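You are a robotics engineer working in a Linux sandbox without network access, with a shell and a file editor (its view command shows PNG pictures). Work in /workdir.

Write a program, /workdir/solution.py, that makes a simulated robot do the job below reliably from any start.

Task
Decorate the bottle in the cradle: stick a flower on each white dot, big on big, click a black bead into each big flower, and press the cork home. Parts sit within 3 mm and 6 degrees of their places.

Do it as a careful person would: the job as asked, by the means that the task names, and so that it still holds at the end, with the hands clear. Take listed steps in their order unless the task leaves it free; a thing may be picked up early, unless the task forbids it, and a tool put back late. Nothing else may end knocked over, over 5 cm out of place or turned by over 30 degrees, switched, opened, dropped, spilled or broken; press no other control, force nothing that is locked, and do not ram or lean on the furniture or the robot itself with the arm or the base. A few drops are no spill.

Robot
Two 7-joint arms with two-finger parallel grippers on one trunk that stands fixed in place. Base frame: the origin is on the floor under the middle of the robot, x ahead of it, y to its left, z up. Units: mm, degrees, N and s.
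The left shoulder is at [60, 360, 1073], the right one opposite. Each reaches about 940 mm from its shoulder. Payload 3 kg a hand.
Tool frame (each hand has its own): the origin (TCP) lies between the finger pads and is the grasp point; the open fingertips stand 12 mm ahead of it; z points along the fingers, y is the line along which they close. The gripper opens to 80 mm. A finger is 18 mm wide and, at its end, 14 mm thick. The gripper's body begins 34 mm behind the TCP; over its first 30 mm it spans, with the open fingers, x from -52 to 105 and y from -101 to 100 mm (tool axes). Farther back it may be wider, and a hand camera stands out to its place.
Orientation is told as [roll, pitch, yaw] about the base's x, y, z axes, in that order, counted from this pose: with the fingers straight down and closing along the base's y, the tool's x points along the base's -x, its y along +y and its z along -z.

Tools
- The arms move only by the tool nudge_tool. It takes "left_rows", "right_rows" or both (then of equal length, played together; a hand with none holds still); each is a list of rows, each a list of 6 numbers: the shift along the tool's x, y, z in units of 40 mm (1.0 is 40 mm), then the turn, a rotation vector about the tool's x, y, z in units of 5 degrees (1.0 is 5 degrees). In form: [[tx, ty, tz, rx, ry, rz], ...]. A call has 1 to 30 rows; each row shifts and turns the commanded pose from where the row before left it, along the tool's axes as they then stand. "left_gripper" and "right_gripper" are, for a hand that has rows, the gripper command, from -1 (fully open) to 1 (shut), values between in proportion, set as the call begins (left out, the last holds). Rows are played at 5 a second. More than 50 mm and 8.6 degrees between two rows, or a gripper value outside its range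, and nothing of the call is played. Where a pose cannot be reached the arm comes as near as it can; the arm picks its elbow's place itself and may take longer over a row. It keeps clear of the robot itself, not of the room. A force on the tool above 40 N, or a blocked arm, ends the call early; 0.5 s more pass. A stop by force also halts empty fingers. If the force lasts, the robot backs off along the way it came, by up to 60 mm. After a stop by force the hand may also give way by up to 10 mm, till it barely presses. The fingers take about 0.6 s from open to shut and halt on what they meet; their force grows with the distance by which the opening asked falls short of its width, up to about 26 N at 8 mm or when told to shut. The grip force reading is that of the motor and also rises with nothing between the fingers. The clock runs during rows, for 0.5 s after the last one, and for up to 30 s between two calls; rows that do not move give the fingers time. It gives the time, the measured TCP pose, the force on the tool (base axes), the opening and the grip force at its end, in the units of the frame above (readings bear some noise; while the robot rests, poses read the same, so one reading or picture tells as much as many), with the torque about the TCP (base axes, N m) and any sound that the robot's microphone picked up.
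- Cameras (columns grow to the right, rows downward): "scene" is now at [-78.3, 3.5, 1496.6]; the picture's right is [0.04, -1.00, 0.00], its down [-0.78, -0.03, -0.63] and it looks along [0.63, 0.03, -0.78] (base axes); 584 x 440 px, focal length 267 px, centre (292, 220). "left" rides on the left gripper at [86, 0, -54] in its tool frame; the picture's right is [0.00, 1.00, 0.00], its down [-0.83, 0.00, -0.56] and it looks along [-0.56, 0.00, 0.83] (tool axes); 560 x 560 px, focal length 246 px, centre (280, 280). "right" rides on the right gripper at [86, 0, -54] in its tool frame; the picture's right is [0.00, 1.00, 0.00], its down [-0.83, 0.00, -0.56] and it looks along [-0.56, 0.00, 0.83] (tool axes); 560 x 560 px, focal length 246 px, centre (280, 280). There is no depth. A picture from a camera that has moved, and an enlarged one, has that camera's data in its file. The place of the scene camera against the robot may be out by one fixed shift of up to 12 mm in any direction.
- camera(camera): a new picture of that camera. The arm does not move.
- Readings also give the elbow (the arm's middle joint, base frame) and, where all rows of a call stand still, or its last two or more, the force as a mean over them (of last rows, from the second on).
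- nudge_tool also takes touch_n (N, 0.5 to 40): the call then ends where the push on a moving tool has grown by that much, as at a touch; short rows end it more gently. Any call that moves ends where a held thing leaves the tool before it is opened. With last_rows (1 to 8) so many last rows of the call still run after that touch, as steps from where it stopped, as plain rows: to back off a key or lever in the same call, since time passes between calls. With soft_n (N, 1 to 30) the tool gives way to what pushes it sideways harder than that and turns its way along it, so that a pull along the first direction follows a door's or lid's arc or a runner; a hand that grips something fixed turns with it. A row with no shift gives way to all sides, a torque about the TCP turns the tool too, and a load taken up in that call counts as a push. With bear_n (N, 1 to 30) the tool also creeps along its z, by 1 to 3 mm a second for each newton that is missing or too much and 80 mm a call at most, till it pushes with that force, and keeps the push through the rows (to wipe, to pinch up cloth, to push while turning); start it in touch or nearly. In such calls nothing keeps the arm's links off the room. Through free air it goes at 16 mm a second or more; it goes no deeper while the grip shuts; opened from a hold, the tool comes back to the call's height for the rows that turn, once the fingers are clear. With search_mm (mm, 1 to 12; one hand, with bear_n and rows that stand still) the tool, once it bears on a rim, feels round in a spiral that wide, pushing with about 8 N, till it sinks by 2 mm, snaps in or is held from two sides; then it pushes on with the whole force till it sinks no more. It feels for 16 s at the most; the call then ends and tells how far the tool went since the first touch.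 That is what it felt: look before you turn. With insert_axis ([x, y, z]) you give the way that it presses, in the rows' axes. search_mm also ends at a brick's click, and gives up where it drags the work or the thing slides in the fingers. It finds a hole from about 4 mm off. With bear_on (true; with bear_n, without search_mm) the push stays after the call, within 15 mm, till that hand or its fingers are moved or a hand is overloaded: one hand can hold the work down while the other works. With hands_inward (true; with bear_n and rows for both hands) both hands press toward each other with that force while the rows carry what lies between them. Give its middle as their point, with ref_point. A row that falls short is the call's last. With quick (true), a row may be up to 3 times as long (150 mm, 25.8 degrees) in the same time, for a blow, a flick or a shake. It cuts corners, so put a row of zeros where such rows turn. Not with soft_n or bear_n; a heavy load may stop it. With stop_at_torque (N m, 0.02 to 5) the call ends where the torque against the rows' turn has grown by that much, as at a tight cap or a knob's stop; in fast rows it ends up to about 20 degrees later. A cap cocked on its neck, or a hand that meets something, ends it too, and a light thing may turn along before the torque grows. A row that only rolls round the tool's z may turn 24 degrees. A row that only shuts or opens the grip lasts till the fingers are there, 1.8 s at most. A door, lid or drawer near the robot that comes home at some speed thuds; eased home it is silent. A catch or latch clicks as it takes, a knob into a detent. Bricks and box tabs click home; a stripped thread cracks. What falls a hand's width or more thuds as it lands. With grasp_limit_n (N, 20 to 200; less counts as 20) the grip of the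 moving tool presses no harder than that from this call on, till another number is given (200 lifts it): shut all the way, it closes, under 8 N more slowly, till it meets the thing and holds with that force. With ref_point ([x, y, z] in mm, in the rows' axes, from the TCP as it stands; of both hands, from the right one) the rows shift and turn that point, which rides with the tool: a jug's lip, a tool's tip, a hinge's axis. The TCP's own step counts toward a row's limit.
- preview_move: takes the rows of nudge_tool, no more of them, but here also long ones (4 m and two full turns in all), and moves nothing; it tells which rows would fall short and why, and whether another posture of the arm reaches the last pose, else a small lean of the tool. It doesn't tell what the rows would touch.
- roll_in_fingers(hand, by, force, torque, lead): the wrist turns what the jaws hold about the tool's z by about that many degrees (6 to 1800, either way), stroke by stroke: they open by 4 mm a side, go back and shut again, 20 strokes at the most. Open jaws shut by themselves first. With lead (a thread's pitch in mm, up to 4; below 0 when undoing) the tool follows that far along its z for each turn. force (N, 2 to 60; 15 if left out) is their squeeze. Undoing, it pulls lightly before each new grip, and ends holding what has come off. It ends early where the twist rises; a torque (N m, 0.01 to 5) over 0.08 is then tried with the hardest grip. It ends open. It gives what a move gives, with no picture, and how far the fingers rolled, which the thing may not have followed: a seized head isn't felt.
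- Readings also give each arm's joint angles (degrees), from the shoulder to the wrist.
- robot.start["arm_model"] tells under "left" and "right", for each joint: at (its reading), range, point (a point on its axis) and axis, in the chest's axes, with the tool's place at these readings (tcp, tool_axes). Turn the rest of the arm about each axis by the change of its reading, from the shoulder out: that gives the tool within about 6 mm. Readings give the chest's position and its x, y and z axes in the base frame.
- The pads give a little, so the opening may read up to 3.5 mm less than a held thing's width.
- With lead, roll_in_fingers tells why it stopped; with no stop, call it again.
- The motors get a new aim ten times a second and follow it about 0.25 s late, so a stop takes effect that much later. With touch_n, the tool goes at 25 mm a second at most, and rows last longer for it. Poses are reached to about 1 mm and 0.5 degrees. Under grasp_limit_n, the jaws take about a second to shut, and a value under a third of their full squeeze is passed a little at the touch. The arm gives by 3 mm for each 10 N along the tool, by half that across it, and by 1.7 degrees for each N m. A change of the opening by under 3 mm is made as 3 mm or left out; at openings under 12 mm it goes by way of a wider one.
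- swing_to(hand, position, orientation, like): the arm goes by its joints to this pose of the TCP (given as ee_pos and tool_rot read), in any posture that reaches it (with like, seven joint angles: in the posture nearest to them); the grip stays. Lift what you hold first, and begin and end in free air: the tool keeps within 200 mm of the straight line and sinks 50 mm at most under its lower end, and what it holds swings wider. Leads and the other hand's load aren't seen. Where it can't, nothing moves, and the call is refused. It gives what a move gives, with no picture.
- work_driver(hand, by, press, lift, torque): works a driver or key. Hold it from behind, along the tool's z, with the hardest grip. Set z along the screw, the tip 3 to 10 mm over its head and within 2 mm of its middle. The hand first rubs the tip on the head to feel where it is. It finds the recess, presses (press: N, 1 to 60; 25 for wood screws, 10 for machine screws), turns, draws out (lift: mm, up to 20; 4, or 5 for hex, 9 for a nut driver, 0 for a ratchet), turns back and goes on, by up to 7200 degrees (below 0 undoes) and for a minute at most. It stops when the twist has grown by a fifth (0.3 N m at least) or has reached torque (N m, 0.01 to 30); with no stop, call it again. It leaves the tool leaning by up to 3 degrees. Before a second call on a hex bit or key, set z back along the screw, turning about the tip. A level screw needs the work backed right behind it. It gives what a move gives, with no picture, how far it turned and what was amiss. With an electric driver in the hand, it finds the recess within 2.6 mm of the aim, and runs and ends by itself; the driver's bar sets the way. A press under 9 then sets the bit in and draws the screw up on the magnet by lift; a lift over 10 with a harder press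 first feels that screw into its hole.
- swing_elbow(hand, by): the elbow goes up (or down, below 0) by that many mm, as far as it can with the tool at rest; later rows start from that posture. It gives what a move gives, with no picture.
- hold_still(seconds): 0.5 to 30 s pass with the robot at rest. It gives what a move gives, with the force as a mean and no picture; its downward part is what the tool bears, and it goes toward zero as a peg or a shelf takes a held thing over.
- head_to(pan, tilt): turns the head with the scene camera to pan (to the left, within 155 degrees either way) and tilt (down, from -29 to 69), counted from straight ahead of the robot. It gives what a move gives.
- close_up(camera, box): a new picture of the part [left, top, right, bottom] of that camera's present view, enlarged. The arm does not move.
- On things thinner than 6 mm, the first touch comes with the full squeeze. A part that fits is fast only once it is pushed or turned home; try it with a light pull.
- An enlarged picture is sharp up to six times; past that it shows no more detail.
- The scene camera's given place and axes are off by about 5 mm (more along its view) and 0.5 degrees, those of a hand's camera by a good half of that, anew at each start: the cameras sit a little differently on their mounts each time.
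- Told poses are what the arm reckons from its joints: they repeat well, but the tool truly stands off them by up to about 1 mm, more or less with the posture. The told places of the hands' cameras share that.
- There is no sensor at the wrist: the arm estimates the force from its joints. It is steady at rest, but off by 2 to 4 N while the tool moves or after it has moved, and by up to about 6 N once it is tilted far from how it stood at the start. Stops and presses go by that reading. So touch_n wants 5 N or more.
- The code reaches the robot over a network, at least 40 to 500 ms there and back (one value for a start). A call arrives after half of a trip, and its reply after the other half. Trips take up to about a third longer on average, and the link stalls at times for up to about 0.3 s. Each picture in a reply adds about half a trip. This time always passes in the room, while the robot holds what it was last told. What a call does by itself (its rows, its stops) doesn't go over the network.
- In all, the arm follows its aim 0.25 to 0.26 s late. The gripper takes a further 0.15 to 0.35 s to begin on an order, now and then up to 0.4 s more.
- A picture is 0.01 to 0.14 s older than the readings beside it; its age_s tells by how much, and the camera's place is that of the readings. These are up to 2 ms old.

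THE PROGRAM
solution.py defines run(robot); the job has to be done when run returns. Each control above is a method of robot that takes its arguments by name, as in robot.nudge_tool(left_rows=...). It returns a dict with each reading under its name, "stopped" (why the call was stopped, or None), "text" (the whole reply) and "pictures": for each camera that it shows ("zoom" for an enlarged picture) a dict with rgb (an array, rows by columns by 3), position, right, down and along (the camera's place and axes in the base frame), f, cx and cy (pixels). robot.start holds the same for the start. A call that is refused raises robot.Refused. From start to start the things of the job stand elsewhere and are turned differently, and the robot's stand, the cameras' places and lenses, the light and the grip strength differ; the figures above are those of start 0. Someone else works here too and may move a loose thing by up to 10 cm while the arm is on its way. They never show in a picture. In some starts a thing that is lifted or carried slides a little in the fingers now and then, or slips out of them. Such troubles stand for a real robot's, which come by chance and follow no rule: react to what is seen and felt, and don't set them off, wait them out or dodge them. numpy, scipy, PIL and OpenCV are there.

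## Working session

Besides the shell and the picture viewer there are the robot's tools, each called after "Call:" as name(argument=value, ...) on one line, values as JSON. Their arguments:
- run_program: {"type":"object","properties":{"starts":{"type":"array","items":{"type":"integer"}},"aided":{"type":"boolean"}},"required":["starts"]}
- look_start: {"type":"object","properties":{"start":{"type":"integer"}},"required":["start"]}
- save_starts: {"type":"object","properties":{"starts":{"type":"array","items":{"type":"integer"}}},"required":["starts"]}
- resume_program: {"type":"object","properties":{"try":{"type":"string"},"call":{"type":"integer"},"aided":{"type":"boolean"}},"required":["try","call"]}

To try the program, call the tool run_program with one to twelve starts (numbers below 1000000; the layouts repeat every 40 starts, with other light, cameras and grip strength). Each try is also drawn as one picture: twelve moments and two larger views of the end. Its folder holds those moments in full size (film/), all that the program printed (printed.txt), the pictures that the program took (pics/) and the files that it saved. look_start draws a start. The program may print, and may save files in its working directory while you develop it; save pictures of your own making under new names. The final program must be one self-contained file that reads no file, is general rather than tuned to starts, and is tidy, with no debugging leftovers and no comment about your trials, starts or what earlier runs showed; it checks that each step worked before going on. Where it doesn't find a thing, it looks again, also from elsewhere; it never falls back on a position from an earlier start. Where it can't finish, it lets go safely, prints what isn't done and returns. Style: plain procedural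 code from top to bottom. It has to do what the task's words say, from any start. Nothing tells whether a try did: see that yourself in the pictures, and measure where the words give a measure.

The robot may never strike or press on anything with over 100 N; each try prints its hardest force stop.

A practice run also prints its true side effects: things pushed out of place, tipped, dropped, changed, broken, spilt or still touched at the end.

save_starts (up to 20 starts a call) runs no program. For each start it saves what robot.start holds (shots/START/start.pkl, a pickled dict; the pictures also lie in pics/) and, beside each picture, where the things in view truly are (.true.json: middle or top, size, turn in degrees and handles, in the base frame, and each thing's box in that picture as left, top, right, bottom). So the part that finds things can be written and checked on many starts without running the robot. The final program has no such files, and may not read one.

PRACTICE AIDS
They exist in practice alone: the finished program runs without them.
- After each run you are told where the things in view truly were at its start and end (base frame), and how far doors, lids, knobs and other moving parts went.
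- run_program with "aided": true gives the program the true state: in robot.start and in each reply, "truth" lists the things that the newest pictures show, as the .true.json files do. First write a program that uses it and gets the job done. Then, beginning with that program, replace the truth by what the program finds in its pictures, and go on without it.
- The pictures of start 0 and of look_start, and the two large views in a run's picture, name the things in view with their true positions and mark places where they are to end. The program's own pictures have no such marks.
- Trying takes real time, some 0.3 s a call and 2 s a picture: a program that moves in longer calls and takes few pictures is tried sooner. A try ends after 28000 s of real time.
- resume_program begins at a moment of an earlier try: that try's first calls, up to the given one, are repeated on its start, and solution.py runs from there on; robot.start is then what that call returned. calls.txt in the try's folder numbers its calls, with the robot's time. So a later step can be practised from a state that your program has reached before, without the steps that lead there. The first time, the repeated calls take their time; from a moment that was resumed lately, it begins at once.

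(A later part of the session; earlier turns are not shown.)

```bash
cd /workdir; cat src/a_head* src/b_motion* src/i_act*
```

```text
"""Decorate the bottle in the cradle: flowers on the dots, beads in the big flowers, cork home.

Units are mm, degrees, N and s. A tool pose is [x, y, z, roll, pitch, yaw] in the base frame,
with the yaw counted on past half a turn, as the wrist winds up. The bench frame has its origin
in the middle of the bottle, u from the neck to the bottom, v to the back of the table, z up.
"""
from contextlib import suppress

import cv2
import numpy as np
from scipy.linalg import block_diag
from scipy.optimize import least_squares
from scipy.spatial.transform import Rotation

HANDS = ("left", "right")
UP = np.array([0.0, 0.0, 1.0])
STILL = [0.0] * 6
FINGERS_DOWN = np.diag([-1.0, 1.0, -1.0])
SHOULDERS = {"left": np.array([60, 360, 1073]), "right": np.array([60, -360, 1073])}
PARKED = {"left": [330, 480, 1130, 0, 0, 0], "right": [330, -480, 1130, 0, 0, 0]}

# The hand, in the tool frame.
CAMERA_PLACE = np.array([86.0, 0.0, -54.0])
CAMERA_SIGHT = np.array([-0.562, 0.0, 0.827])
PAD_NOTCHES = np.array([[8.75, 0.0, 3.4], [0.0, 0.0, -5.35]])
PAD_HALF_WIDTH = 9.0
FINGERTIP = 12.0
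FINGER_THICKNESS = 14.0
# As the arm gives under a downward push, it slips away from its shoulder by this share of it.
SAG = 0.27

# The work, in the bench frame. An obstacle is a column: u from, u to, v from, v to, how far
# it reaches out beyond that, and its top.
BOTTLE_TOP = 22.0
BOARD_TOP = -22.0
TABLE_TOP = -31.0
MOUTH = -102.5
TABLE = [-2000, 2000, -2000, 2000, 0, TABLE_TOP]
BOARD = [-272, 328, -150, 90, 0, BOARD_TOP]
SHEET = [155, 305, -105, 45, 0, BOARD_TOP + 1.5]
RACK = [-242, -112, -120, -90, 0, -14]
BOTTLE = [[-25, 73, -22, 22, 30, 15], [-25, 75, -22, 22, 24, BOTTLE_TOP],
          [-92, -55, -19, 19, 0, 19], [MOUTH, -92, -14, 14, 0, 15]]
CRADLE = [-18, 82, -65, 65, 0, -6]
END_STOP = [103, 118, -40, 40, 0, 2]
DARK_GAP = [92, 112, -42, 42, 0, 0]
GROUND = [TABLE, BOARD, SHEET, RACK, CRADLE, END_STOP] + BOTTLE
CORK_REST = [-236, -203, -16, 25, 0, -17]
CLUTTER = [[100, 460, 140, 900, 0, 135], [-400, 900, 225, 900, 0, 45], [-345, -95, 285, 900, 0, 280],
           [570, 900, 90, 900, 0, 100], [-900, -380, 120, 900, 0, 230]]
FIXTURES = GROUND + [CORK_REST] + CLUTTER
WORK_AREA = [[-310, 530, -178, 130, 0, 0], [-310, 100, 130, 190, 0, 0]]
PLAN_U, PLAN_V = np.meshgrid(np.arange(-36, 94, 0.4), np.arange(-37, 37, 0.4))

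FAMILY = {"big": "flower", "small": "flower", "bead": "bead", "cork": "cork"}
NAMES = {"big": "big flower", "small": "small flower", "bead": "bead", "cork": "cork"}
# How far below its origin a part bears on its seat, and how far short of it the grip may leave it.
SHOULDER = {"big": 4.5, "small": 4.5, "bead": 3.9, "cork": 9.5}
MAY_STOP_SHORT = {"big": 0.1, "small": 0.1, "bead": 3.2, "cork": 6.0}
# Half the length and half the width of the patch where a pad touches a part.
CONTACT = {"big": (3.3, 5), "small": (3.3, 3.2), "bead": (3.3, 1.5), "cork": (7, 4)}
SURE = 1.3

state = {}


class Trouble(Exception):
    """A step did not work out."""


# ---------------------------------------------------------------- geometry

def unit(vector):
    return vector / np.linalg.norm(vector, axis=-1, keepdims=True)


def turn(rotation_vector):
    """Rotation matrix of a rotation vector in degrees."""
    return Rotation.from_rotvec(rotation_vector, degrees=True).as_matrix()


def angle_between(a, b):
    return np.degrees(np.arccos(np.clip(unit(a) @ unit(b), -1, 1)))


def cheapest(costs, count):
    """The places of the lowest costs, leaving out the infinite ones."""
    return [k for k in np.argsort(costs)[:count] if np.isfinite(costs[k])]


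def axes_of(poses):
    """Tool axes, as columns, of one pose or of a list of poses."""
    angles = np.asarray(poses, float)[..., 3:]
    return Rotation.from_euler("xyz", angles, degrees=True).as_matrix() @ FINGERS_DOWN


def angles_of(axes):
    """Roll, pitch and yaw of tool axes."""
    turned = axes @ FINGERS_DOWN
    return np.degrees(np.stack([np.arctan2(turned[..., 2, 1], turned[..., 2, 2]),
                                -np.arcsin(turned[..., 2, 0].clip(-1, 1)),
                                np.arctan2(turned[..., 1, 0], turned[..., 0, 0])], -1))


def pose_with(point, in_tool, roll, pitch, yaw):
    """The pose with these angles that brings a point of the tool frame to a point in the room."""
    pose = np.array([0, 0, 0, roll, pitch, yaw], float)
    pose[:3] = point - axes_of(pose) @ in_tool
    return pose


def shifted(pose, shift):
    return np.asarray(pose, float) + np.r_[shift, 0, 0, 0]


def to_bench(points):
    return (points - state["bench"]["centre"]) @ state["bench"]["axes"]


def from_bench(points):
    return np.asarray(points, float) @ state["bench"]["axes"].T + state["bench"]["centre"]


def path_through(poses, step, swing):
    """Poses along straight legs, at most `step` mm and `swing` degrees apart."""
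    path = [np.asarray(poses[0], float)]
    for goal in poses[1:]:
        leg = goal - path[-1]
        count = np.ceil(max(np.linalg.norm(leg[:3]) / step, np.linalg.norm(leg[3:]) / swing))
        path += list(np.linspace(path[-1], goal, int(count) + 1)[1:])


# ---------------------------------------------------------------- reach and clearance

def arm_chain(hand, joints):
    """Joint points, joint axes, TCP and tool axes for rows of joint angles."""
    start = state["robot"].start
    model = start["arm_model"][hand]
    axes = np.tile(np.array(start["chest axes"]).T, (len(joints), 1, 1))
    origin = np.tile(start["chest position"], (len(joints), 1))
    points, lines = [], []
    for k, (point, axis) in enumerate(zip(model["point"], model["axis"])):
        points.append(axes @ point + origin)
        lines.append(axes @ axis)
        axes = axes @ turn(np.outer(joints[:, k] - model["at"][k], axis))
        origin = points[-1] - axes @ point
    tool_axes = Rotation.from_matrix(np.array(model["tool_axes"]).T).as_matrix()
    return np.stack(points, 1), np.stack(lines, 1), axes @ model["tcp"] + origin, axes @ tool_axes


def strain(hand, poses):
    """How awkward each pose is for the arm: near 0 when easy, infinite when out of reach."""
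    start = state["robot"].start
    model = start["arm_model"][hand]
    low, high = np.array(model["range"]).T
    low[3] = 38
    middle, half = (low + high) / 2, (high - low) / 2
    first = np.r_[start[hand + "_ee_pos"], start[hand + "_tool_rot"]]
    joints = np.tile(model["at"], (len(poses), 1))
    for share in np.r_[np.linspace(0.05, 1, 20), np.ones(12)]:
        aim = first + share * (poses - first)
        points, lines, tcp, axes = arm_chain(hand, joints)
        twist = Rotation.from_matrix(axes_of(aim) @ axes.transpose(0, 2, 1)).as_rotvec()
        error = np.c_[(aim[:, :3] - tcp) / 300, twist]
        slopes = np.concatenate([np.cross(lines, tcp[:, None] - points) / 300, lines], 2)
        inverse = slopes @ np.linalg.inv(slopes.transpose(0, 2, 1) @ slopes + 1e-3 * np.eye(6))
        relax = -0.25 * ((joints - middle) / half) ** 9
        error_left = error - np.einsum("njk,nj->nk", slopes, relax)
        change = np.degrees(relax + np.einsum("njk,nk->nj", inverse, error_left))
        joints = np.clip(joints + np.clip(change, -25, 25), low, high)
    slack = np.minimum(joints - low, high - joints).min(1)
    wrist = to_bench(points[:, 4])[:, None]
    fine = (np.abs(error).max(1) < 0.01) & (slack > 6) & (gap_to(wrist, FIXTURES)[:, 0] > 70)
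    return np.where(fine, 12 / slack.clip(1), np.inf)


def block(xs, ys, zs, radius):
    """Balls (x, y, z, radius) on a grid."""
    return np.stack(np.meshgrid(xs, ys, zs, [radius]), -1).reshape(-1, 4)


def fingertips(opening):
    """The ends of the fingers as balls without a radius, in the tool frame."""
    across = np.outer([-1, 1], opening / 2 + np.linspace(0, FINGER_THICKNESS, 3)).ravel()
    return block(np.linspace(-1, 1, 5) * PAD_HALF_WIDTH, across, [FINGERTIP, 4, -4], 0)


def hand_balls(opening):
    """The hand as balls in the tool frame."""
    roots = np.outer([-1, 1], opening / 2 + np.array([8, 21])).ravel()
    across = np.linspace(-96, 96, 17)
    return np.vstack([
        fingertips(opening),
        block([-6, 6], roots, [-20, -29], 8),
        block([-13, 0, 13], across, [-41], 11),
        block([-22, 22], across, [-56, -74, -92], 14),
        block([-47, -35], [-14, 0, 14], [-53, -69, -85], 13),
        block([95], [0], [-68], 26),
        block([50, 70], [0], [-80], 19),
        block([0], [0], [-135, -175, -215], 60),
        block([50], [50], [-135], 38)])


def gap_beside(points, column):
    """Level distance from points of the bench frame to a column, below 0 within it."""
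    u0, u1, v0, v1, beyond, _ = column
    u = np.maximum(u0 - points[..., 0], points[..., 0] - u1)
    v = np.maximum(v0 - points[..., 1], points[..., 1] - v1)
    return np.hypot(u.clip(0), v.clip(0)) + np.maximum(u, v).clip(max=0) - beyond


def gap_to(points, columns):
    """Distance from points of the bench frame to the nearest column, below 0 inside one."""
    nearest = np.full(points.shape[:-1], np.inf)
    for column in columns:
        beside, above = gap_beside(points, column), points[..., 2] - column[5]
        gap = np.hypot(beside.clip(0), above.clip(0)) + np.maximum(beside, above).clip(max=0)
        nearest = np.minimum(nearest, gap)
    return nearest


def ground_under(points, columns, margin=0):
    """The highest top of the columns that lie under points of the bench frame."""
    return np.max([np.where(gap_beside(points, column) <= margin, column[5], -np.inf)
                   for column in columns], 0)


def screened(points, eye):
    """Which points the bottle, its cradle or the board hide from an eye."""
    sights = unit(eye - points)[..., None, :] * np.array([3, 7, 12, 18, 25, 33, 45, 60])[:, None]
    return gap_to(to_bench(points[..., None, :] + sights), GROUND[1:]).min(-1) < -1.2


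def carried(poses, points):
    """Points of the tool frame in the room, for each pose."""
    poses = np.asarray(poses)
    return points @ np.swapaxes(axes_of(poses), -1, -2) + poses[..., None, :3]


def clearance(poses, opening, columns):
    """The least gap between the hand and the columns, for each pose."""
    balls = hand_balls(opening)
    return (gap_to(to_bench(carried(poses, balls[:, :3])), columns) - balls[:, 3]).min(1)


def fitted():
    """The parts that are in their seats."""
    return [seat["part"] for seat in state["seats"] if seat["part"]]


def obstacles(but=None):
    """The fixtures and a round column for every known part, but for the one named.

    A part that was only sighted, not measured, gets a margin.
    """
    columns = list(FIXTURES)
    for part in state["loose"] + fitted():
        if part is not but and part["sure"] > SURE:
            points, margin = to_bench(points_of(part)), 0 if "match" in part else 8
            u, v, _ = (points.min(0) + points.max(0)) / 2
            radius = np.hypot(*(points[:, :2] - [u, v]).T).max()
            columns.append([u, u, v, v, radius + margin, points[:, 2].max() + 2 * margin])
    return columns


# ---------------------------------------------------------------- moving

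def note(reply, hand=None, yaw_near=0.0):
    """Keep the readings of a reply."""
    for side in HANDS:
        arm = state[side]
        pose = np.r_[reply[side + "_ee_pos"], reply[side + "_tool_rot"]]
        near = yaw_near if side == hand else arm["pose"][5]
        pose[5] += 360 * round((near - pose[5]) / 360)
        arm["pose"] = pose
        arm["joints"] = np.array(reply[side + "_joint angles"])
        arm["opening"] = reply[side + "_opening"]
        arm["force"] = np.array(reply[side + "_wrist_force"])
    sounds = str(reply.get("heard"))
    if "snap" in sounds or "pop" in sounds:
        state["snapped"] = sounds.rfind("snap") > sounds.rfind("pop")


def rows_along(path):
    axes = axes_of(path)
    shifts = np.einsum("nji,nj->ni", axes[:-1], np.diff(path[:, :3], axis=0))
    turns = Rotation.from_matrix(axes[:-1].transpose(0, 2, 1) @ axes[1:]).as_rotvec(degrees=True)
    return np.c_[shifts / 40, turns / 5].tolist()


def play(hand, rows, yaw_near=None, opening=None, **options):
    """One call of nudge_tool. Tells why it stopped early, or None."""
    if opening is not None:
        options[hand + "_gripper"] = float(np.clip(1 - opening / 40, -1, 1))
    reply = state["robot"].nudge_tool(**{hand + "_rows": rows}, **options)
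    note(reply, hand, state[hand]["pose"][5] if yaw_near is None else yaw_near)
    heard(reply)  # DEV
    return reply["stopped"]


def go(hand, poses, step=40, **options):
    """Move through the poses along straight legs. Tells why it stopped early, or None."""
    path = path_through([state[hand]["pose"]] + list(poses), step, 8)
    for first in range(0, len(path) - 1, 28):
        piece = path[first:first + 29]
        piece[0] = state[hand]["pose"] if first == 0 else piece[0]
        rest = [STILL] * 2 if first + 29 >= len(path) else []
        stopped = play(hand, rows_along(piece) + rest, piece[:, 5].mean(), **options)
        if stopped:
            return stopped
    return None


def set_opening(hand, opening):
    play(hand, [STILL] * 4, opening=opening)


def in_reach(hand, poses):
    """Ask the robot whether it can follow these legs from where it stands."""
    path = path_through([state[hand]["pose"]] + list(poses), 150, 25)
    if len(path) > 31:
        path = path_through([state[hand]["pose"]] + list(poses), 400, 60)
    try:
        reply = state["robot"].preview_move(**{hand + "_rows": rows_along(path)})
    except state["robot"].Refused:
        return False
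    WHY.append(' '.join(reply["text"].split())[:260])  # DEV
    return "every row is in reach" in reply["text"]


def route(hand, goal, opening, drawn_in):
    """Legs to a pose, as low over the obstacles as is safe, or None.

    With `drawn_in`, the hand does its turning upright and so many mm nearer to its shoulder,
    where it turns freely; a hand that holds a part stays well within the board for that.
    """
    start, columns = state[hand]["pose"], obstacles()
    ends = clearance(np.array([start, goal]), opening, columns).min()
    for level in (-100, 20, 55, 80, 110, 150, 210, 280):
        legs = [shifted(pose, UP * max(0, from_bench(UP * level)[2] - pose[2]))
                for pose in (start, goal)]
        if drawn_in is not None:
            places = [pose[:3] + drawn_in * unit((SHOULDERS[hand] - pose[:3]) * [1, 1, 0])
                      for pose in legs]
            if state[hand]["held"]:
                places = from_bench(np.maximum(to_bench(np.array(places)), [-230, -90, -99]))
            legs[1:1] = [np.r_[place, 0, 0, pose[5]] for place, pose in zip(places, legs)]
        if clearance(path_through(legs, 12, 6), opening, columns).min() > 14:
            whole = path_through([start] + legs + [goal], 12, 6)
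            if clearance(whole, opening, columns).min() > min(ends, 3) - 1:
                return legs + [goal]
    return None


def move(hand, poses, **options):
    """Move through the poses, where nothing should stop the hand."""
    stopped = go(hand, poses, **options)
    if stopped:
        raise Trouble(f"the {hand} arm was stopped: {stopped}")


def travel(hand, goal, opening=None, then=()):
    """Go to a pose over the obstacles, if it and the poses after it can be reached."""
    arm = state[hand]
    for drawn_in in (None, 0, 90, 200, -100):
        legs = route(hand, goal, max(arm["opening"], opening or 0), drawn_in)
        WHY[:] = ['no route']  # DEV
        if legs and in_reach(hand, legs + list(then)):
            move(hand, legs, step=20 if arm["held"] else 40, opening=opening)
            if np.abs(goal - arm["pose"]).max() > 1.5:
                move(hand, [goal])
            if np.abs(goal - arm["pose"]).max() >= 3: print('    x missed', (goal - arm["pose"]).round(1))  # DEV
            return np.abs(goal - arm["pose"]).max() < 3
        print('    x', hand, drawn_in, arm["pose"].round().astype(int), goal.round().astype(int), arm["joints"].round().astype(int), WHY[-1])  # DEV
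    return False


def effort(hand, poses):
    """A cost for the way from where the hand stands to each pose."""
    change = poses - state[hand]["pose"]
    return np.linalg.norm(change[:, :3], axis=1) / 600 + np.linalg.norm(change[:, 3:], axis=1) / 200


def shoulder_twist(hand):
    """How far the arm has drifted toward a posture with its shoulder turned backward."""
    return np.abs(state[hand]["joints"][[0, 2]]).max()


def park(hand):
    """Take the hand up and back to its own side, out of the other one's way, and unwind the arm."""
    robot, arm, goal = state["robot"], state[hand], np.array(PARKED[hand], float)

    def away():
        return np.abs(goal - arm["pose"]).max() > 10

    for _ in range(3):
        if away():
            raised = shifted(arm["pose"], UP * np.clip(980 - arm["pose"][2], 0, 120))
            inward = np.r_[450, raised[1], max(raised[2], 1050), 0, 0, raised[5] / 2]
            ways = [[raised, inward, goal], [raised, goal], [inward, goal], [goal]]
            go(hand, next((way for way in ways if in_reach(hand, way)), ways[0]))
            print('   parked', hand, arm["joints"].round().astype(int))  # DEV
    if arm["pose"][2] > 1050 and (away() or shoulder_twist(hand) > 35):
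        with suppress(robot.Refused):
            (say if away() or shoulder_twist(hand) > 90 else print)('swing %s %s away %s' % (hand, arm["joints"].round().astype(int), away()))  # DEV
            note(robot.swing_to(hand=hand, position=PARKED[hand][:3], orientation=PARKED[hand][3:],
                                like=list(robot.start[hand + "_joint angles"])), hand)
            print('   swung', hand, arm["joints"].round().astype(int), arm["pose"].round())  # DEV
    if away():
        raise Trouble(f"the {hand} arm did not get out of the way")


def other_hand(hand):
    return HANDS[1 - HANDS.index(hand)]


def follow(bottle):
    """Carry the seats and the parts in them along to where the bottle now lies."""
    old, state["bottle"] = state["bottle"], bottle
    change = bottle["axes"] @ old["axes"].T
    for thing in state["seats"] + fitted():
        thing["centre"] = bottle["centre"] + change @ (thing["centre"] - old["centre"])
        thing["axes"] = change @ thing["axes"]


def make_room_for(hand):
    """Park the other hand, and go by this one's own measure of the bench."""
    park(other_hand(hand))
    state["busy"] = hand
    own = state[hand].get("bench", state["bench"])
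    shift = own["centre"] - state["bench"]["centre"]
    follow(dict(state["bottle"], centre=state["bottle"]["centre"] + shift))
    state["bench"] = own


# ---------------------------------------------------------------- handling

def creep(hand, pose, touch):
    """Move slowly to a pose. Tells whether something was touched on the way."""
    stopped = go(hand, [pose], step=1.5, touch_n=touch)
    if stopped and "as much as was asked" not in stopped:
        raise Trouble(f"the {hand} arm was stopped: {stopped}")
    return bool(stopped)


def rise(hand, height=25):
    """Lift the hand straight up."""
    move(hand, [shifted(state[hand]["pose"], UP * height)], step=12)


def let_go(hand, wider=7):
    """Open the fingers a little, leave the part where it is, and lift the hand off it."""
    arm = state[hand]
    arm["held"] = None
    set_opening(hand, arm["opening"] + wider)
    rise(hand)


def check_grip(hand):
    held = state[hand]["held"]
    if state[hand]["opening"] < 0.6 * np.ptp(np.vstack(SHAPES[held["kind"]]), axis=0).min() + 2:
        state[hand]["held"] = None
        raise Trouble(f"the {NAMES[held['kind']]} is not between the fingers")


def pick(part, plan):
    """Take a part as planned. Tells whether the hand could get there."""
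    hand, pose = plan["hand"], plan["pose"]
    make_room_for(hand)
    if not travel(hand, shifted(pose, UP * 30), plan["opening"] + 8, [pose]):
        return False
    seen = fit_part(part, [close_up(hand, part["centre"], 32)], (3, 3, 0.5, 1, 1, 3))
    log('hover', seen)  # DEV
    forget(part)
    state["tried"].append((hand, pose))
    state["last seen"] = part["centre"]
    if not seen["shown"]:
        seen = part
    elif seen["match"] < 0.55 * part["match"]:
        raise Trouble(f"the {NAMES[part['kind']]} is no longer where it was")
    pose = shifted(pose, seen["centre"] - part["centre"])
    move(hand, [shifted(pose, UP * 14)], opening=plan["opening"])
    move(hand, [shifted(pose, UP * 6)], step=4)
    if creep(hand, pose, 7) and state[hand]["pose"][2] > pose[2] + 2:
        raise Trouble(f"the fingers did not get round the {NAMES[part['kind']]}")
    held = in_hand(seen, state[hand]["pose"])
    print('   at grip', (state[hand]["pose"] - pose).round(1))  # DEV
    play(hand, [STILL] * 6, opening=0)
    state[hand]["held"] = dict(held, centre=held["centre"] * [1, 0, 1])
    check_grip(hand)
    rise(hand)
    check_grip(hand)
    return True


def lay_down(hand):
    """Lay the held part on a free spot of the board."""
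    make_room_for(hand)
    held = state[hand]["held"]
    poses, costs = layings(hand, held)
    for k in cheapest(costs, 12):
        if travel(hand, shifted(poses[k], UP * 20), then=[poses[k]]):
            check_grip(hand)
            move(hand, [shifted(poses[k], UP * 6)], step=5)
            creep(hand, poses[k], 6)
            laid = in_room(held, state[hand]["pose"])
            state["last seen"] = laid["centre"]
            let_go(hand)
            state["loose"].append({"kind": held["kind"], "centre": laid["centre"],
                                   "axes": laid["axes"], "sure": 2})
            return state["loose"][-1]
    raise Trouble(f"there is no way to lay the {NAMES[held['kind']]} down")


def lay_anew(part):
    """Pick a part up anyhow and lay it on a free spot. Gives it there, or None."""
    for plan in plans(part, None)[:8]:
        log('stage', part, plan)  # DEV
        if pick(part, plan):
            return lay_down(plan["hand"])
    return None


def fetch(seat, stands=()):
    """Get a part into a grip from which it fits a seat, or else a stand. Gives hand and place.

    A part that sits badly in the seat is taken up again. Where there is no such grip, the part
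    is laid down anew, or else what lies in the way.
    """
    kind, near, stray = seat["kind"], seat["centre"], seat["part"]
    seat["part"] = None
    state["loose"] += [stray] if stray else []
    for _ in range(6):
        part, stray = stray or find(kind, near), None
        neighbours = neighbours_of(part)
        for place in [seat, *stands]:
            for plan in plans(part, place)[:6]:
                log('plan' if place is seat else 'via', part, plan)  # DEV
                if pick(part, plan):
                    return plan["hand"], place
        laid = lay_anew(part)
        if not laid and not any(lay_anew(other) for other in neighbours):
            state["passed over"].append(part)
            raise Trouble(f"the {NAMES[kind]} cannot be gripped where it lies")
        near = (laid or part)["centre"]
    raise Trouble(f"the {NAMES[kind]} would not lie well for a grip")


def held_as_seen(held, view):
    """How a view shows the held part to sit between the pads, which keep it square to them."""
    tool, closing = axes_of(view["pose"]), np.array([0, 1, 0])
    pointing = unit(held["axes"][:, 2] * [1, 0, 1])
    square = Rotation.align_vectors([pointing], [held["axes"][:, 2]])[0].as_matrix() @ held["axes"]
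    sight = unit(held["centre"] * [1, 0, 1] - CAMERA_PLACE)
    axes = block_diag(*[tool @ np.c_[np.cross(closing, line), closing, line]
                        for line in (sight, pointing)])
    spins = [0] if held["kind"] in HEADS else [0, -20, 20]
    fits = []
    for slide, tip, spin, _ in block([0, -2.5, 2.5], [0, -15, 15], spins, 0):
        guess = dict(held, centre=held["centre"] + slide * np.cross(closing, sight), gripped=True,
                     axes=turn(closing * tip) @ turn(pointing * spin) @ square)
        fits.append(fit_part(in_room(guess, view["pose"]), [view], (2, 0.3, 0.08, 0.3, 3, 10), axes,
                             (2, 1.6, 1.2, 0.8, 0.6)))
    scores = [fit["match"] - 0.004 * angle_between(fit["axes"][:, 2], tool @ pointing) for fit in fits]
    return dict(fits[np.argmax(scores)], gripped=False)


def look_at_held(hand):
    """Measure again how the held part sits between the pads."""
    arm = state[hand]
    check_grip(hand)
    held = arm["held"]
    size = np.ptp(points_of(held), axis=0).max()
    view = close_up(hand, in_room(held, arm["pose"])["centre"], 4 + 0.8 * size)
    dump('held', view, held=held)  # DEV
    seen = held_as_seen(held, view)
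    log('held', seen, was=held, now=in_hand(seen, arm["pose"]))  # DEV
    if seen["match"] < 0.3:
        raise Trouble(f"the {NAMES[held['kind']]} does not sit well in the fingers")
    arm["held"] = in_hand(seen, arm["pose"])


def seated(hand, seat, like):
    """The pose, nearest in its angles to a given one, that has the held part in its seat."""
    held, outward = state[hand]["held"], seat["axes"][:, 2]
    pointing = unit(held["axes"][:, 2] * [1, 0, 1])
    tool = axes_of(like)
    tool = Rotation.align_vectors([outward], [tool @ pointing])[0].as_matrix() @ tool
    angles = angles_of(tool)
    angles[2] += 360 * round((like[5] - angles[2]) / 360)
    height = SHOULDER[held["kind"]] + shortfall(held["kind"], held["centre"], pointing)
    return pose_with(seat["centre"] + outward * height, held["centre"], *angles)


def bring(hand, seat):
    """Carry the held part to where the camera sees it and its seat. Gives the seated pose."""
    poses, costs = seatings(hand, state[hand]["held"], seat, slack=2)
    outward = seat["axes"][:, 2]
    for k in cheapest(costs, 15):
        way_in = [shifted(poses[k], outward * 22), poses[k]]
        if travel(hand, lookouts(poses[[k]], outward)[0], then=way_in):
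            look_at_held(hand)
            return poses[k]
    raise Trouble(f"the {hand} hand cannot bring the {NAMES[seat['kind']]} to its place")


def lead_for(hand, direction):
    """The way to send the hand so that its arm, giving as it does, pushes in a direction."""
    inward = unit((SHOULDERS[hand] - state[hand]["pose"][:3]) * [1, 1, 0])
    return direction - SAG * direction[2] * inward


def bear(hand, direction, force, travel_limit):
    """Move along a line, step by step, till the hand pushes with a force or something snaps.

    The hand gives way to side forces. Tells by how much the arm then falls short of its aim.
    """
    arm = state[hand]
    axes, start, snapped = axes_of(arm["pose"]), arm["pose"][:3], state["snapped"]
    aim = start
    for _ in range(25):
        felt = arm["force"] - arm["idle force"]
        missing = force + felt @ direction
        print('     push %.1f' % ((arm["pose"][:3] - start) @ direction), arm["pose"][:3].round(1), felt.round(1), state['snapped'])  # DEV
        if abs(missing) < 2 or abs((arm["pose"][:3] - start) @ direction) > travel_limit:
            break
        aside = np.clip((felt - direction * (felt @ direction)) / 12, -0.6, 0.6)
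        step = lead_for(hand, direction) * np.clip(missing / 2.8, -4, 3) + aside
        aim = aim + step
        if play(hand, [[*(step @ axes / 80), 0, 0, 0]] * 2 + [STILL] * 2):
            return np.zeros(3)
        if state["snapped"] != snapped:
            break
    return aim - arm["pose"][:3]


def press(hand, point, direction, force, seconds, but, slope=0):
    """Press on a point with the shut fingertips, which dip toward the side of the slope.

    Gives how far past the point they came, or None if the hand cannot get there.
    """
    arm = state[hand]
    for pose, tip in touchings(hand, point, unit(direction - slope), obstacles(but)):
        if travel(hand, shifted(pose, -14 * direction), 0, [pose]):
            push = unit(direction + slope / 2)
            lead = lead_for(hand, push)
            move(hand, [shifted(pose, -9 * lead), shifted(pose, -4 * lead)], step=3)
            arm["idle force"] = arm["force"]
            print('   press pose', pose.round(1))  # DEV
            give = bear(hand, push, force, 22)
            note(state["robot"].hold_still(seconds=seconds))
            reached = arm["pose"][:3]
            print('   give', give.round(1), 'reached', reached.round(1), (arm["force"] - arm["idle force"]).round(1))  # DEV
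            # Easing off just as the arm has given keeps the fingertips from dragging the part.
            eased = shifted(arm["pose"], -give)
            move(hand, [eased, shifted(eased, -9 * lead)], step=3)
            move(hand, [shifted(pose, -14 * direction)], step=8)
            return (reached + axes_of(pose) @ tip - point) @ direction
    return None


def brace(hand):
    """Stand the shut fingers just behind the end stop of the cradle, so the board cannot slide."""
    along = state["bench"]["axes"][:, 0]
    for pose, _ in touchings(hand, from_bench([END_STOP[1] + 2, 0, -10]), -along, obstacles()):
        if travel(hand, shifted(pose, 8 * along), 0, [pose]):
            print('   brace', pose.round())  # DEV
            creep(hand, pose, 6)
            return
    raise Trouble(f"the {hand} hand cannot reach the end stop of the cradle")
```

```bash
cd /workdir; cat src/j_job*
```

```text
# ---------------------------------------------------------------- the steps of the job

def inward_of(seat):
    """The level way from a seat to the bottle's middle line; nothing for a seat near that line."""
    across = state["bottle"]["axes"][:, 1]
    aside = (seat["centre"] - state["bottle"]["centre"]) @ across
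    return -across * np.sign(aside) * (abs(aside) > 15)


def dot_in(view, seat):
    """The middle of a seat's dot as a view shows it."""
    red = smooth_colours(view)[0]
    dot, radius, seen = find_circle(view, red, seat["centre"], seat["radius"], 4, on_paint)
    print('   dot', (dot - seat["centre"]).round(1), round(radius, 1), round(seen, 2))  # DEV
    if seen < 0.75 or abs(radius - seat["radius"]) > 1:
        raise Trouble("the dot is not where it was")
    return np.r_[dot[:2], seat["centre"][2]]


def astray(seat):
    """Whether a flower lies so far off its dot that it has to be taken up again."""
    return FAMILY[seat["kind"]] == "flower" and gap_between(seat["part"], seat) > 2.2


def set_flower(seat):
    """Lay a flower on its dot, a hair toward the flat of the bottle."""
    hand, _ = fetch(seat)
    arm = state[hand]
    pose = bring(hand, seat)
    dot = dot_in(close_up(hand, seat["centre"], 20), seat)
    place = dot + 0.7 * inward_of(seat)
    pose = seated(hand, dict(seat, centre=place), pose)
    aim = place + UP * SHOULDER[seat["kind"]]
    for lift in (8, 8, 0):
        move(hand, [shifted(pose, UP * 20), shifted(pose, UP * 9)], step=8)
        move(hand, [shifted(pose, UP * 4)], step=3)
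        creep(hand, shifted(pose, -4 * UP), 6)
        check_grip(hand)
        if arm["pose"][2] > pose[2] + 3:
            raise Trouble("the flower did not get down to its dot")
        flower = in_room(arm["held"], arm["pose"])
        flower["centre"][2] = aim[2]
        view = close_up(hand, aim, 20)
        dump('contact', view, part=flower, aim=aim)  # DEV
        flower = fit_part(flower, [view], (2, 2, 0.1, 1, 1, 5))
        miss = (flower["centre"] - aim) * [1, 1, 0]
        log('contact', flower, off=(arm["pose"] - pose).round(1), miss=miss.round(1))  # DEV
        if flower["match"] < 0.35:
            raise Trouble("the flower does not lie flat on its dot")
        if np.linalg.norm(miss) < 1 or not lift:
            break
        pose = shifted(pose, (arm["pose"][:3] - pose[:3]) * [1, 1, 0] - miss)
        rise(hand, lift)
    let_go(hand)
    state["last seen"] = aim
    flower = fit_part(flower, [close_up(hand, aim, 22)], (3, 3, 0.1, 1, 1, 10))
    log('released', flower, miss=(flower["centre"] - aim).round(1))  # DEV
    if flower["match"] > 0.45:
        seat.update(part=dict(flower, centre=flower["centre"] + seat["centre"] - dot), lie=None)
        if bead_in(seat):
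            bead_in(seat)["centre"][:2] = seat["part"]["centre"][:2]
    if not seat["part"] or astray(seat):
        raise Trouble("the flower did not stay on the middle of its dot")


def stand_bead(hand, seat):
    """Stand the held bead in the hole of a big flower."""
    arm = state[hand]
    for _ in range(3):
        pose = bring(hand, seat)
        view = close_up(hand, seat["centre"], 20)
        flower = fit_part(seat["under"]["part"], [view], (3, 3, 0.1, 0.5, 0.5, 5))
        top = flower["centre"] + UP * SHOULDER["big"]
        hole, radius, seen = find_circle(view, -smooth_colours(view)[1], top, 2.8, 1.2)
        log('hole', flower, off=(hole - top).round(2), r=round(radius, 2), seen=seen)  # DEV
        if seen < 0.6 or abs(radius - 2.8) > 0.7:
            raise Trouble("the hole of the flower is not where it was")
        pose = seated(hand, dict(seat, centre=hole), pose)
        move(hand, [shifted(pose, UP * 22), shifted(pose, UP * 13)], step=8)
        move(hand, [shifted(pose, UP * 7)], step=3)
        creep(hand, pose, 6)
        check_grip(hand)
        bead = in_room(arm["held"], arm["pose"])
        height = bead["centre"][2] - SHOULDER["bead"] - hole[2]
        print('   in', (arm["pose"] - pose).round(1), pose.round(), 'height %.1f' % height)  # DEV
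        dump('beadin', close_up(hand, hole, 20), held=arm["held"], hole=hole); truth('bead', hole)  # DEV
        if height < 4.2 or state["snapped"]:
            let_go(hand)
            middle = seat["under"]["part"]["centre"] + UP * (SHOULDER["big"] + SHOULDER["bead"] + 1)
            seat["part"] = dict(bead, centre=middle, axes=np.eye(3), sunk=True)
            seat["home"] = state["snapped"]
            return
        rise(hand, 15)
    raise Trouble("the stem of the bead did not find the hole")


def set_bead(seat):
    """Get a bead into the hole of a big flower.

    Where no grip on a lying bead gets there, the bead is first stood in another flower and then
    taken from above.
    """
    free = [other for other in state["seats"]
            if "under" in other and other["under"]["home"] and not other["part"]]
    for other in free:
        other["centre"] = top_of(other["under"]["part"])
    hand, place = fetch(seat, [other for other in free if other is not seat])
    stand_bead(hand, place)
    if place is not seat and not place["home"]:
        seat["part"], place["part"] = place["part"], None
        stand_bead(*fetch(seat))


def set_cork(seat):
    """Put the cork into the neck and push it in, while the other hand backs the cradle."""
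    hand, _ = fetch(seat)
    arm, outward = state[hand], seat["axes"][:, 2]
    pose = bring(hand, seat)
    brace(other_hand(hand))
    look_at_held(hand)
    pose = seated(hand, seat, pose)
    move(hand, [shifted(pose, outward * 24), shifted(pose, outward * 19)], step=3)
    arm["idle force"] = arm["force"]
    for _ in range(2):
        if not creep(hand, shifted(pose, outward * 7), 10):
            break
    print('   in', ((arm["pose"] - pose)[:3] @ state["bench"]["axes"]).round(1), arm["force"])  # DEV
    if (arm["pose"] - pose)[:3] @ outward > 11:
        move(hand, [shifted(pose, outward * 24)], step=5)
        raise Trouble("the cork did not find the neck")
    bear(hand, -outward, 30, 30)
    bear(hand, -outward, 11, 15)
    cork = in_room(arm["held"], arm["pose"])
    seat["part"] = dict(cork, centre=seat["centre"] + outward * SHOULDER["cork"], sunk=True)
    let_go(hand, 14)
    seat["home"] = state["snapped"]


def bead_in(seat):
    return next((other["part"] for other in state["seats"] if other.get("under") is seat), None)


def press_flower(hand, seat):
    """Press a flower onto its dot. At the rounded edge of the bottle, press on its inner side."""
    part, inward = bead_in(seat) or seat["part"], inward_of(seat)
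    point = top_of(part) + 3.5 * inward * (part is seat["part"])
    depth = press(hand, point, -UP, 20, 3, part, 0.13 * inward)
    if depth is None:
        return False
    print('   pressed %.1f' % depth)  # DEV
    seat["home"] = abs(depth) < 4
    return True


def press_home(hand, seat):
    """Press a bead or the cork till it snaps in, or has shown that it goes no deeper."""
    part, outward = dict(seat["part"], axes=seat["axes"]), seat["axes"][:, 2]
    if part["kind"] == "cork":
        brace(other_hand(hand))
    seat["presses"] += 1
    force = 30 if seat["presses"] < 2 else 34
    depth = press(hand, top_of(part), -outward, force, 0.5, seat["part"], 0.1 * inward_of(seat))
    if depth is None:
        return False
    print('   pressed %.1f' % depth, state["snapped"])  # DEV
    seat["home"] = state["snapped"] or (seat["presses"] > 2 and depth > -1.5)
    if seat["home"] and "under" in seat:
        # The snap may shake the flower loose, so that is pressed on once more.
        seat["under"].update(home=False, tries=0)
    return True


def with_either_hand(step, seat):
    """Do a step with the hand that is at work or, where that cannot reach, with the other."""
    for hand in sorted(seat["hands"], key=lambda side: side != state["busy"]):
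        make_room_for(hand)
        if step(hand, seat):
            return
    raise Trouble(f"no hand can reach the {NAMES[seat['kind']]} in its place")


# ---------------------------------------------------------------- the job

def look_down():
    """A view of the bottle from above, and the bottle as its outline shows it."""
    hands = sorted(state["hands"], key=lambda side: side != state["busy"])
    for _ in range(2):
        middle = state["bottle"]["centre"]
        if any(face(hand, middle + UP * BOTTLE_TOP, 230) for hand in hands):
            view = close_up(state["busy"], middle, 150)
            fits = [fit_shape(state["bottle"], [outline_of(view, patch)], (50, 50, 0.01))
                    for patch in blue_patches(view, 3000)[:2]]
            bottle = min(fits, key=lambda fit: fit["misfit"], default=None)
            if bottle and bottle["misfit"] < 2:
                return view, bottle
        park(state["busy"])
        rough = find_bottle()
        follow(dict(rough, centre=np.r_[rough["centre"][:2], middle[2]]))
    raise Trouble("the bottle was lost from sight")


def check_seat(seat, view):
    """See whether a seat's part is still there and as it should be. What has slid is not stuck."""
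    hand, doubt = state["busy"], (3, 3, 0.1, 0.5, 0.5, 5)
    part = fit_part(seat["part"], [view], doubt)
    if part["match"] < 0.4 and face(hand, seat["centre"], 165):
        say('closer %s %.2f' % (seat["kind"], part["match"]))  # DEV
        part = fit_part(seat["part"], [close_up(hand, seat["centre"], 30)], doubt)
    seat["part"] = part
    lie = ((part["centre"] - seat["centre"]) @ state["bottle"]["axes"])[:2]
    log(' seat', part, off=lie.round(1))  # DEV
    if part["match"] < 0.3:
        print(f"a {NAMES[seat['kind']]} has left its place")
        say('gone %s %.2f' % (seat["kind"], part["match"]))  # DEV
        seat.update(part=None, home=False)
        look_over(hand, seat["centre"], 125, 280)
    elif seat["kind"] == "cork":
        seat["home"] &= -lie[0] < SHOULDER["cork"] + 2.2
    elif seat["kind"] != "bead":
        slid = seat["lie"] is not None and np.linalg.norm(lie - seat["lie"]) > 0.7
        if slid or astray(seat): say('%s %s %s by %s home %d after %s' % ('off' if astray(seat) else 'slid', seat["kind"], lie.round(1), seat["lie"] is not None and (lie - seat["lie"]).round(1), seat["home"], 'own' if state["now"] is seat else state["now"]["kind"]))  # DEV
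        seat.update(lie=lie, home=seat["home"] and not slid and not astray(seat))


def check_work():
    """Look at the bottle from above: where it lies now, and which parts are in place."""
    view, bottle = look_down()
    follow(bottle)
    follow(by_its_paint(bottle, view))
    bottle = state["bottle"]
    dump('check', view, bottle=bottle, seats=state["seats"])  # DEV
    print('  check p%d' % NP[0], to_bench(bottle["centre"]).round(1), 'yaw %.1f misfit %.2f paint %.2f' % (np.degrees(np.arctan2(*(state["bench"]["axes"].T @ bottle["axes"])[1::-1, 0])), bottle["misfit"], bottle["match"]), state["busy"], state[state["busy"]]["joints"].round().astype(int)); truth('bottle', bottle["centre"])  # DEV
    turned = angle_between(bottle["axes"][:, 0], state["bench"]["axes"][:, 0]) > 5
    if turned or gap_between(bottle, state["bench"]) > 4:
        shift = (bottle["centre"] - state["bench"]["centre"]) * [1, 1, 0]
        axes = (bottle if turned else state["bench"])["axes"]
        for arm in [state[hand] for hand in state["hands"]]:
            arm["bench"] = dict(bottle, centre=arm["bench"]["centre"] + shift, axes=axes)
        state["bench"] = state[state["busy"]]["bench"]
    for seat in state["seats"]:
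        if seat["part"] and seat.get("under", seat)["part"]:
            check_seat(seat, view)


def attempt(step, *things):
    """Do a step. Tells whether it worked out, and prints what went wrong if not."""
    try:
        step(*things)
    except (Trouble, state["robot"].Refused, ValueError, cv2.error) as trouble:
        print(trouble)
        say('! %s: %s' % (step.__name__, str(trouble)[:90])); isinstance(trouble, Trouble) or __import__('traceback').print_exc(file=open('out.txt', 'a'))  # DEV
        return False
    return True


def put_aside(hand):
    check_grip(hand)
    rise(hand)
    lay_down(hand)


def free_hand(hand):
    """Lay down what a hand still holds, and lift it off the work."""
    arm = state[hand]
    if arm["held"]:
        attempt(put_aside, hand)
    if arm["held"]:
        creep(hand, shifted(arm["pose"], -UP * 150), 6)
        state["last seen"] = arm["pose"][:3]
        let_go(hand)
    elif to_bench(arm["pose"][:3])[2] < 60:
        go(hand, [shifted(arm["pose"], UP * 30)], step=10)


def free_hands():
    for hand in sorted(HANDS, key=lambda side: bool(state[side]["held"])):
        attempt(free_hand, hand)


def list_seats():
    """The places that take a part, in the order of the job; the flowers from the neck on."""
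    hands = state["hands"]
    dots = max((state[hand]["dots"] for hand in hands), key=len)
    flowers = [{"kind": "big" if dot["radius"] > 8.5 else "small", "radius": dot["radius"],
                "centre": np.r_[dot["centre"][:2], from_bench(UP * BOTTLE_TOP)[2]],
                "axes": np.eye(3), "hands": hands}
               for dot in sorted(dots, key=lambda dot: to_bench(dot["centre"])[0])]
    beads = [{"kind": "bead", "under": seat, "centre": seat["centre"] + UP * 2 * SHOULDER["big"],
              "axes": np.eye(3), "hands": hands} for seat in flowers if seat["kind"] == "big"]
    beads.sort(key=lambda seat: -to_bench(seat["centre"])[1])
    cork = {"kind": "cork", "hands": [nearest_hand(from_bench([MOUTH - 300, 0, 0]))],
            "centre": from_bench([MOUTH, 0, 0]), "axes": state["bench"]["axes"] @ turn([0, -90, 0])}
    seats = flowers + beads + [cork]
    for seat in seats:
        seat.update(part=None, home=False, lie=None, tries=0, presses=0, tried=[])
    return seats


def prepare():
    """Find the bottle, calibrate the hands' cameras on it, note its paint, look over the bench."""
    for hand in HANDS:
        park(hand)
    state["bench"] = state["bottle"] = find_bottle()
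    state["hands"] = [hand for hand in HANDS if calibrate(hand) or calibrate(hand)]
    if not state["hands"]:
        raise Trouble("the bottle could not be measured")
    state["seats"] = list_seats()
    view, bottle = look_down()
    follow(bottle)
    state["paint"] = paint_plan(view, bottle)[0]
    for seat in state["seats"]:
        if FAMILY[seat["kind"]] == "flower":
            seat["centre"] = dot_in(view, seat)
    survey([-40], 150, 330)
    print('loose', [(p['kind'], to_bench(p['centre'])[:2].round().tolist()) for p in state['loose'] if p['sure'] > SURE])  # DEV


def next_seat():
    for seat in state["seats"]:
        if not seat["home"] and seat["tries"] < 12 and seat.get("under", {"home": True})["home"]:
            return seat
    return None


def fill(seat):
    """The next step for a seat: put a part into it, or press the part that is in it."""
    print('SEAT', seat['kind'], to_bench(seat['centre']).round(), 'try', seat['tries'], 't', round(time.time() - T0))  # DEV
    family = FAMILY[seat["kind"]]
    seat["tries"] += 1
    state["now"] = seat  # DEV
    state.update({"tried": seat["tried"], "snapped": False, "last seen": None})
    if not seat["part"] or astray(seat):
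        seat["presses"] = 0
        {"flower": set_flower, "bead": set_bead, "cork": set_cork}[family](seat)
    else:
        with_either_hand(press_flower if family == "flower" else press_home, seat)


def run(robot):
    state.clear()
    state.update({"robot": robot, "loose": [], "passed over": [], "seats": [], "snapped": False})
    for hand in HANDS:
        state[hand] = {"pose": np.zeros(6), "mount": np.zeros(9), "held": None}
    note(robot.start)

    ready = attempt(prepare) or attempt(prepare)
    while ready and (seat := next_seat()):
        worked = attempt(fill, seat)
        free_hands()
        if not worked or shoulder_twist(state["busy"]) > 100:
            attempt(park, state["busy"])
        attempt(check_work)
        if not worked and state["last seen"] is not None:
            attempt(look_over, nearest_hand(state["last seen"]), state["last seen"], 125, 280)
    for hand in HANDS:
        attempt(park, hand)

    undone = [NAMES[seat["kind"]] for seat in state["seats"] if not seat["home"]]
    if not ready:
        print("Not done: nothing was put on the bottle.")
    elif undone:
        print("Not done: " + ", ".join(undone) + ".")
    else:
        print("Done: every part is in its place.")
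```

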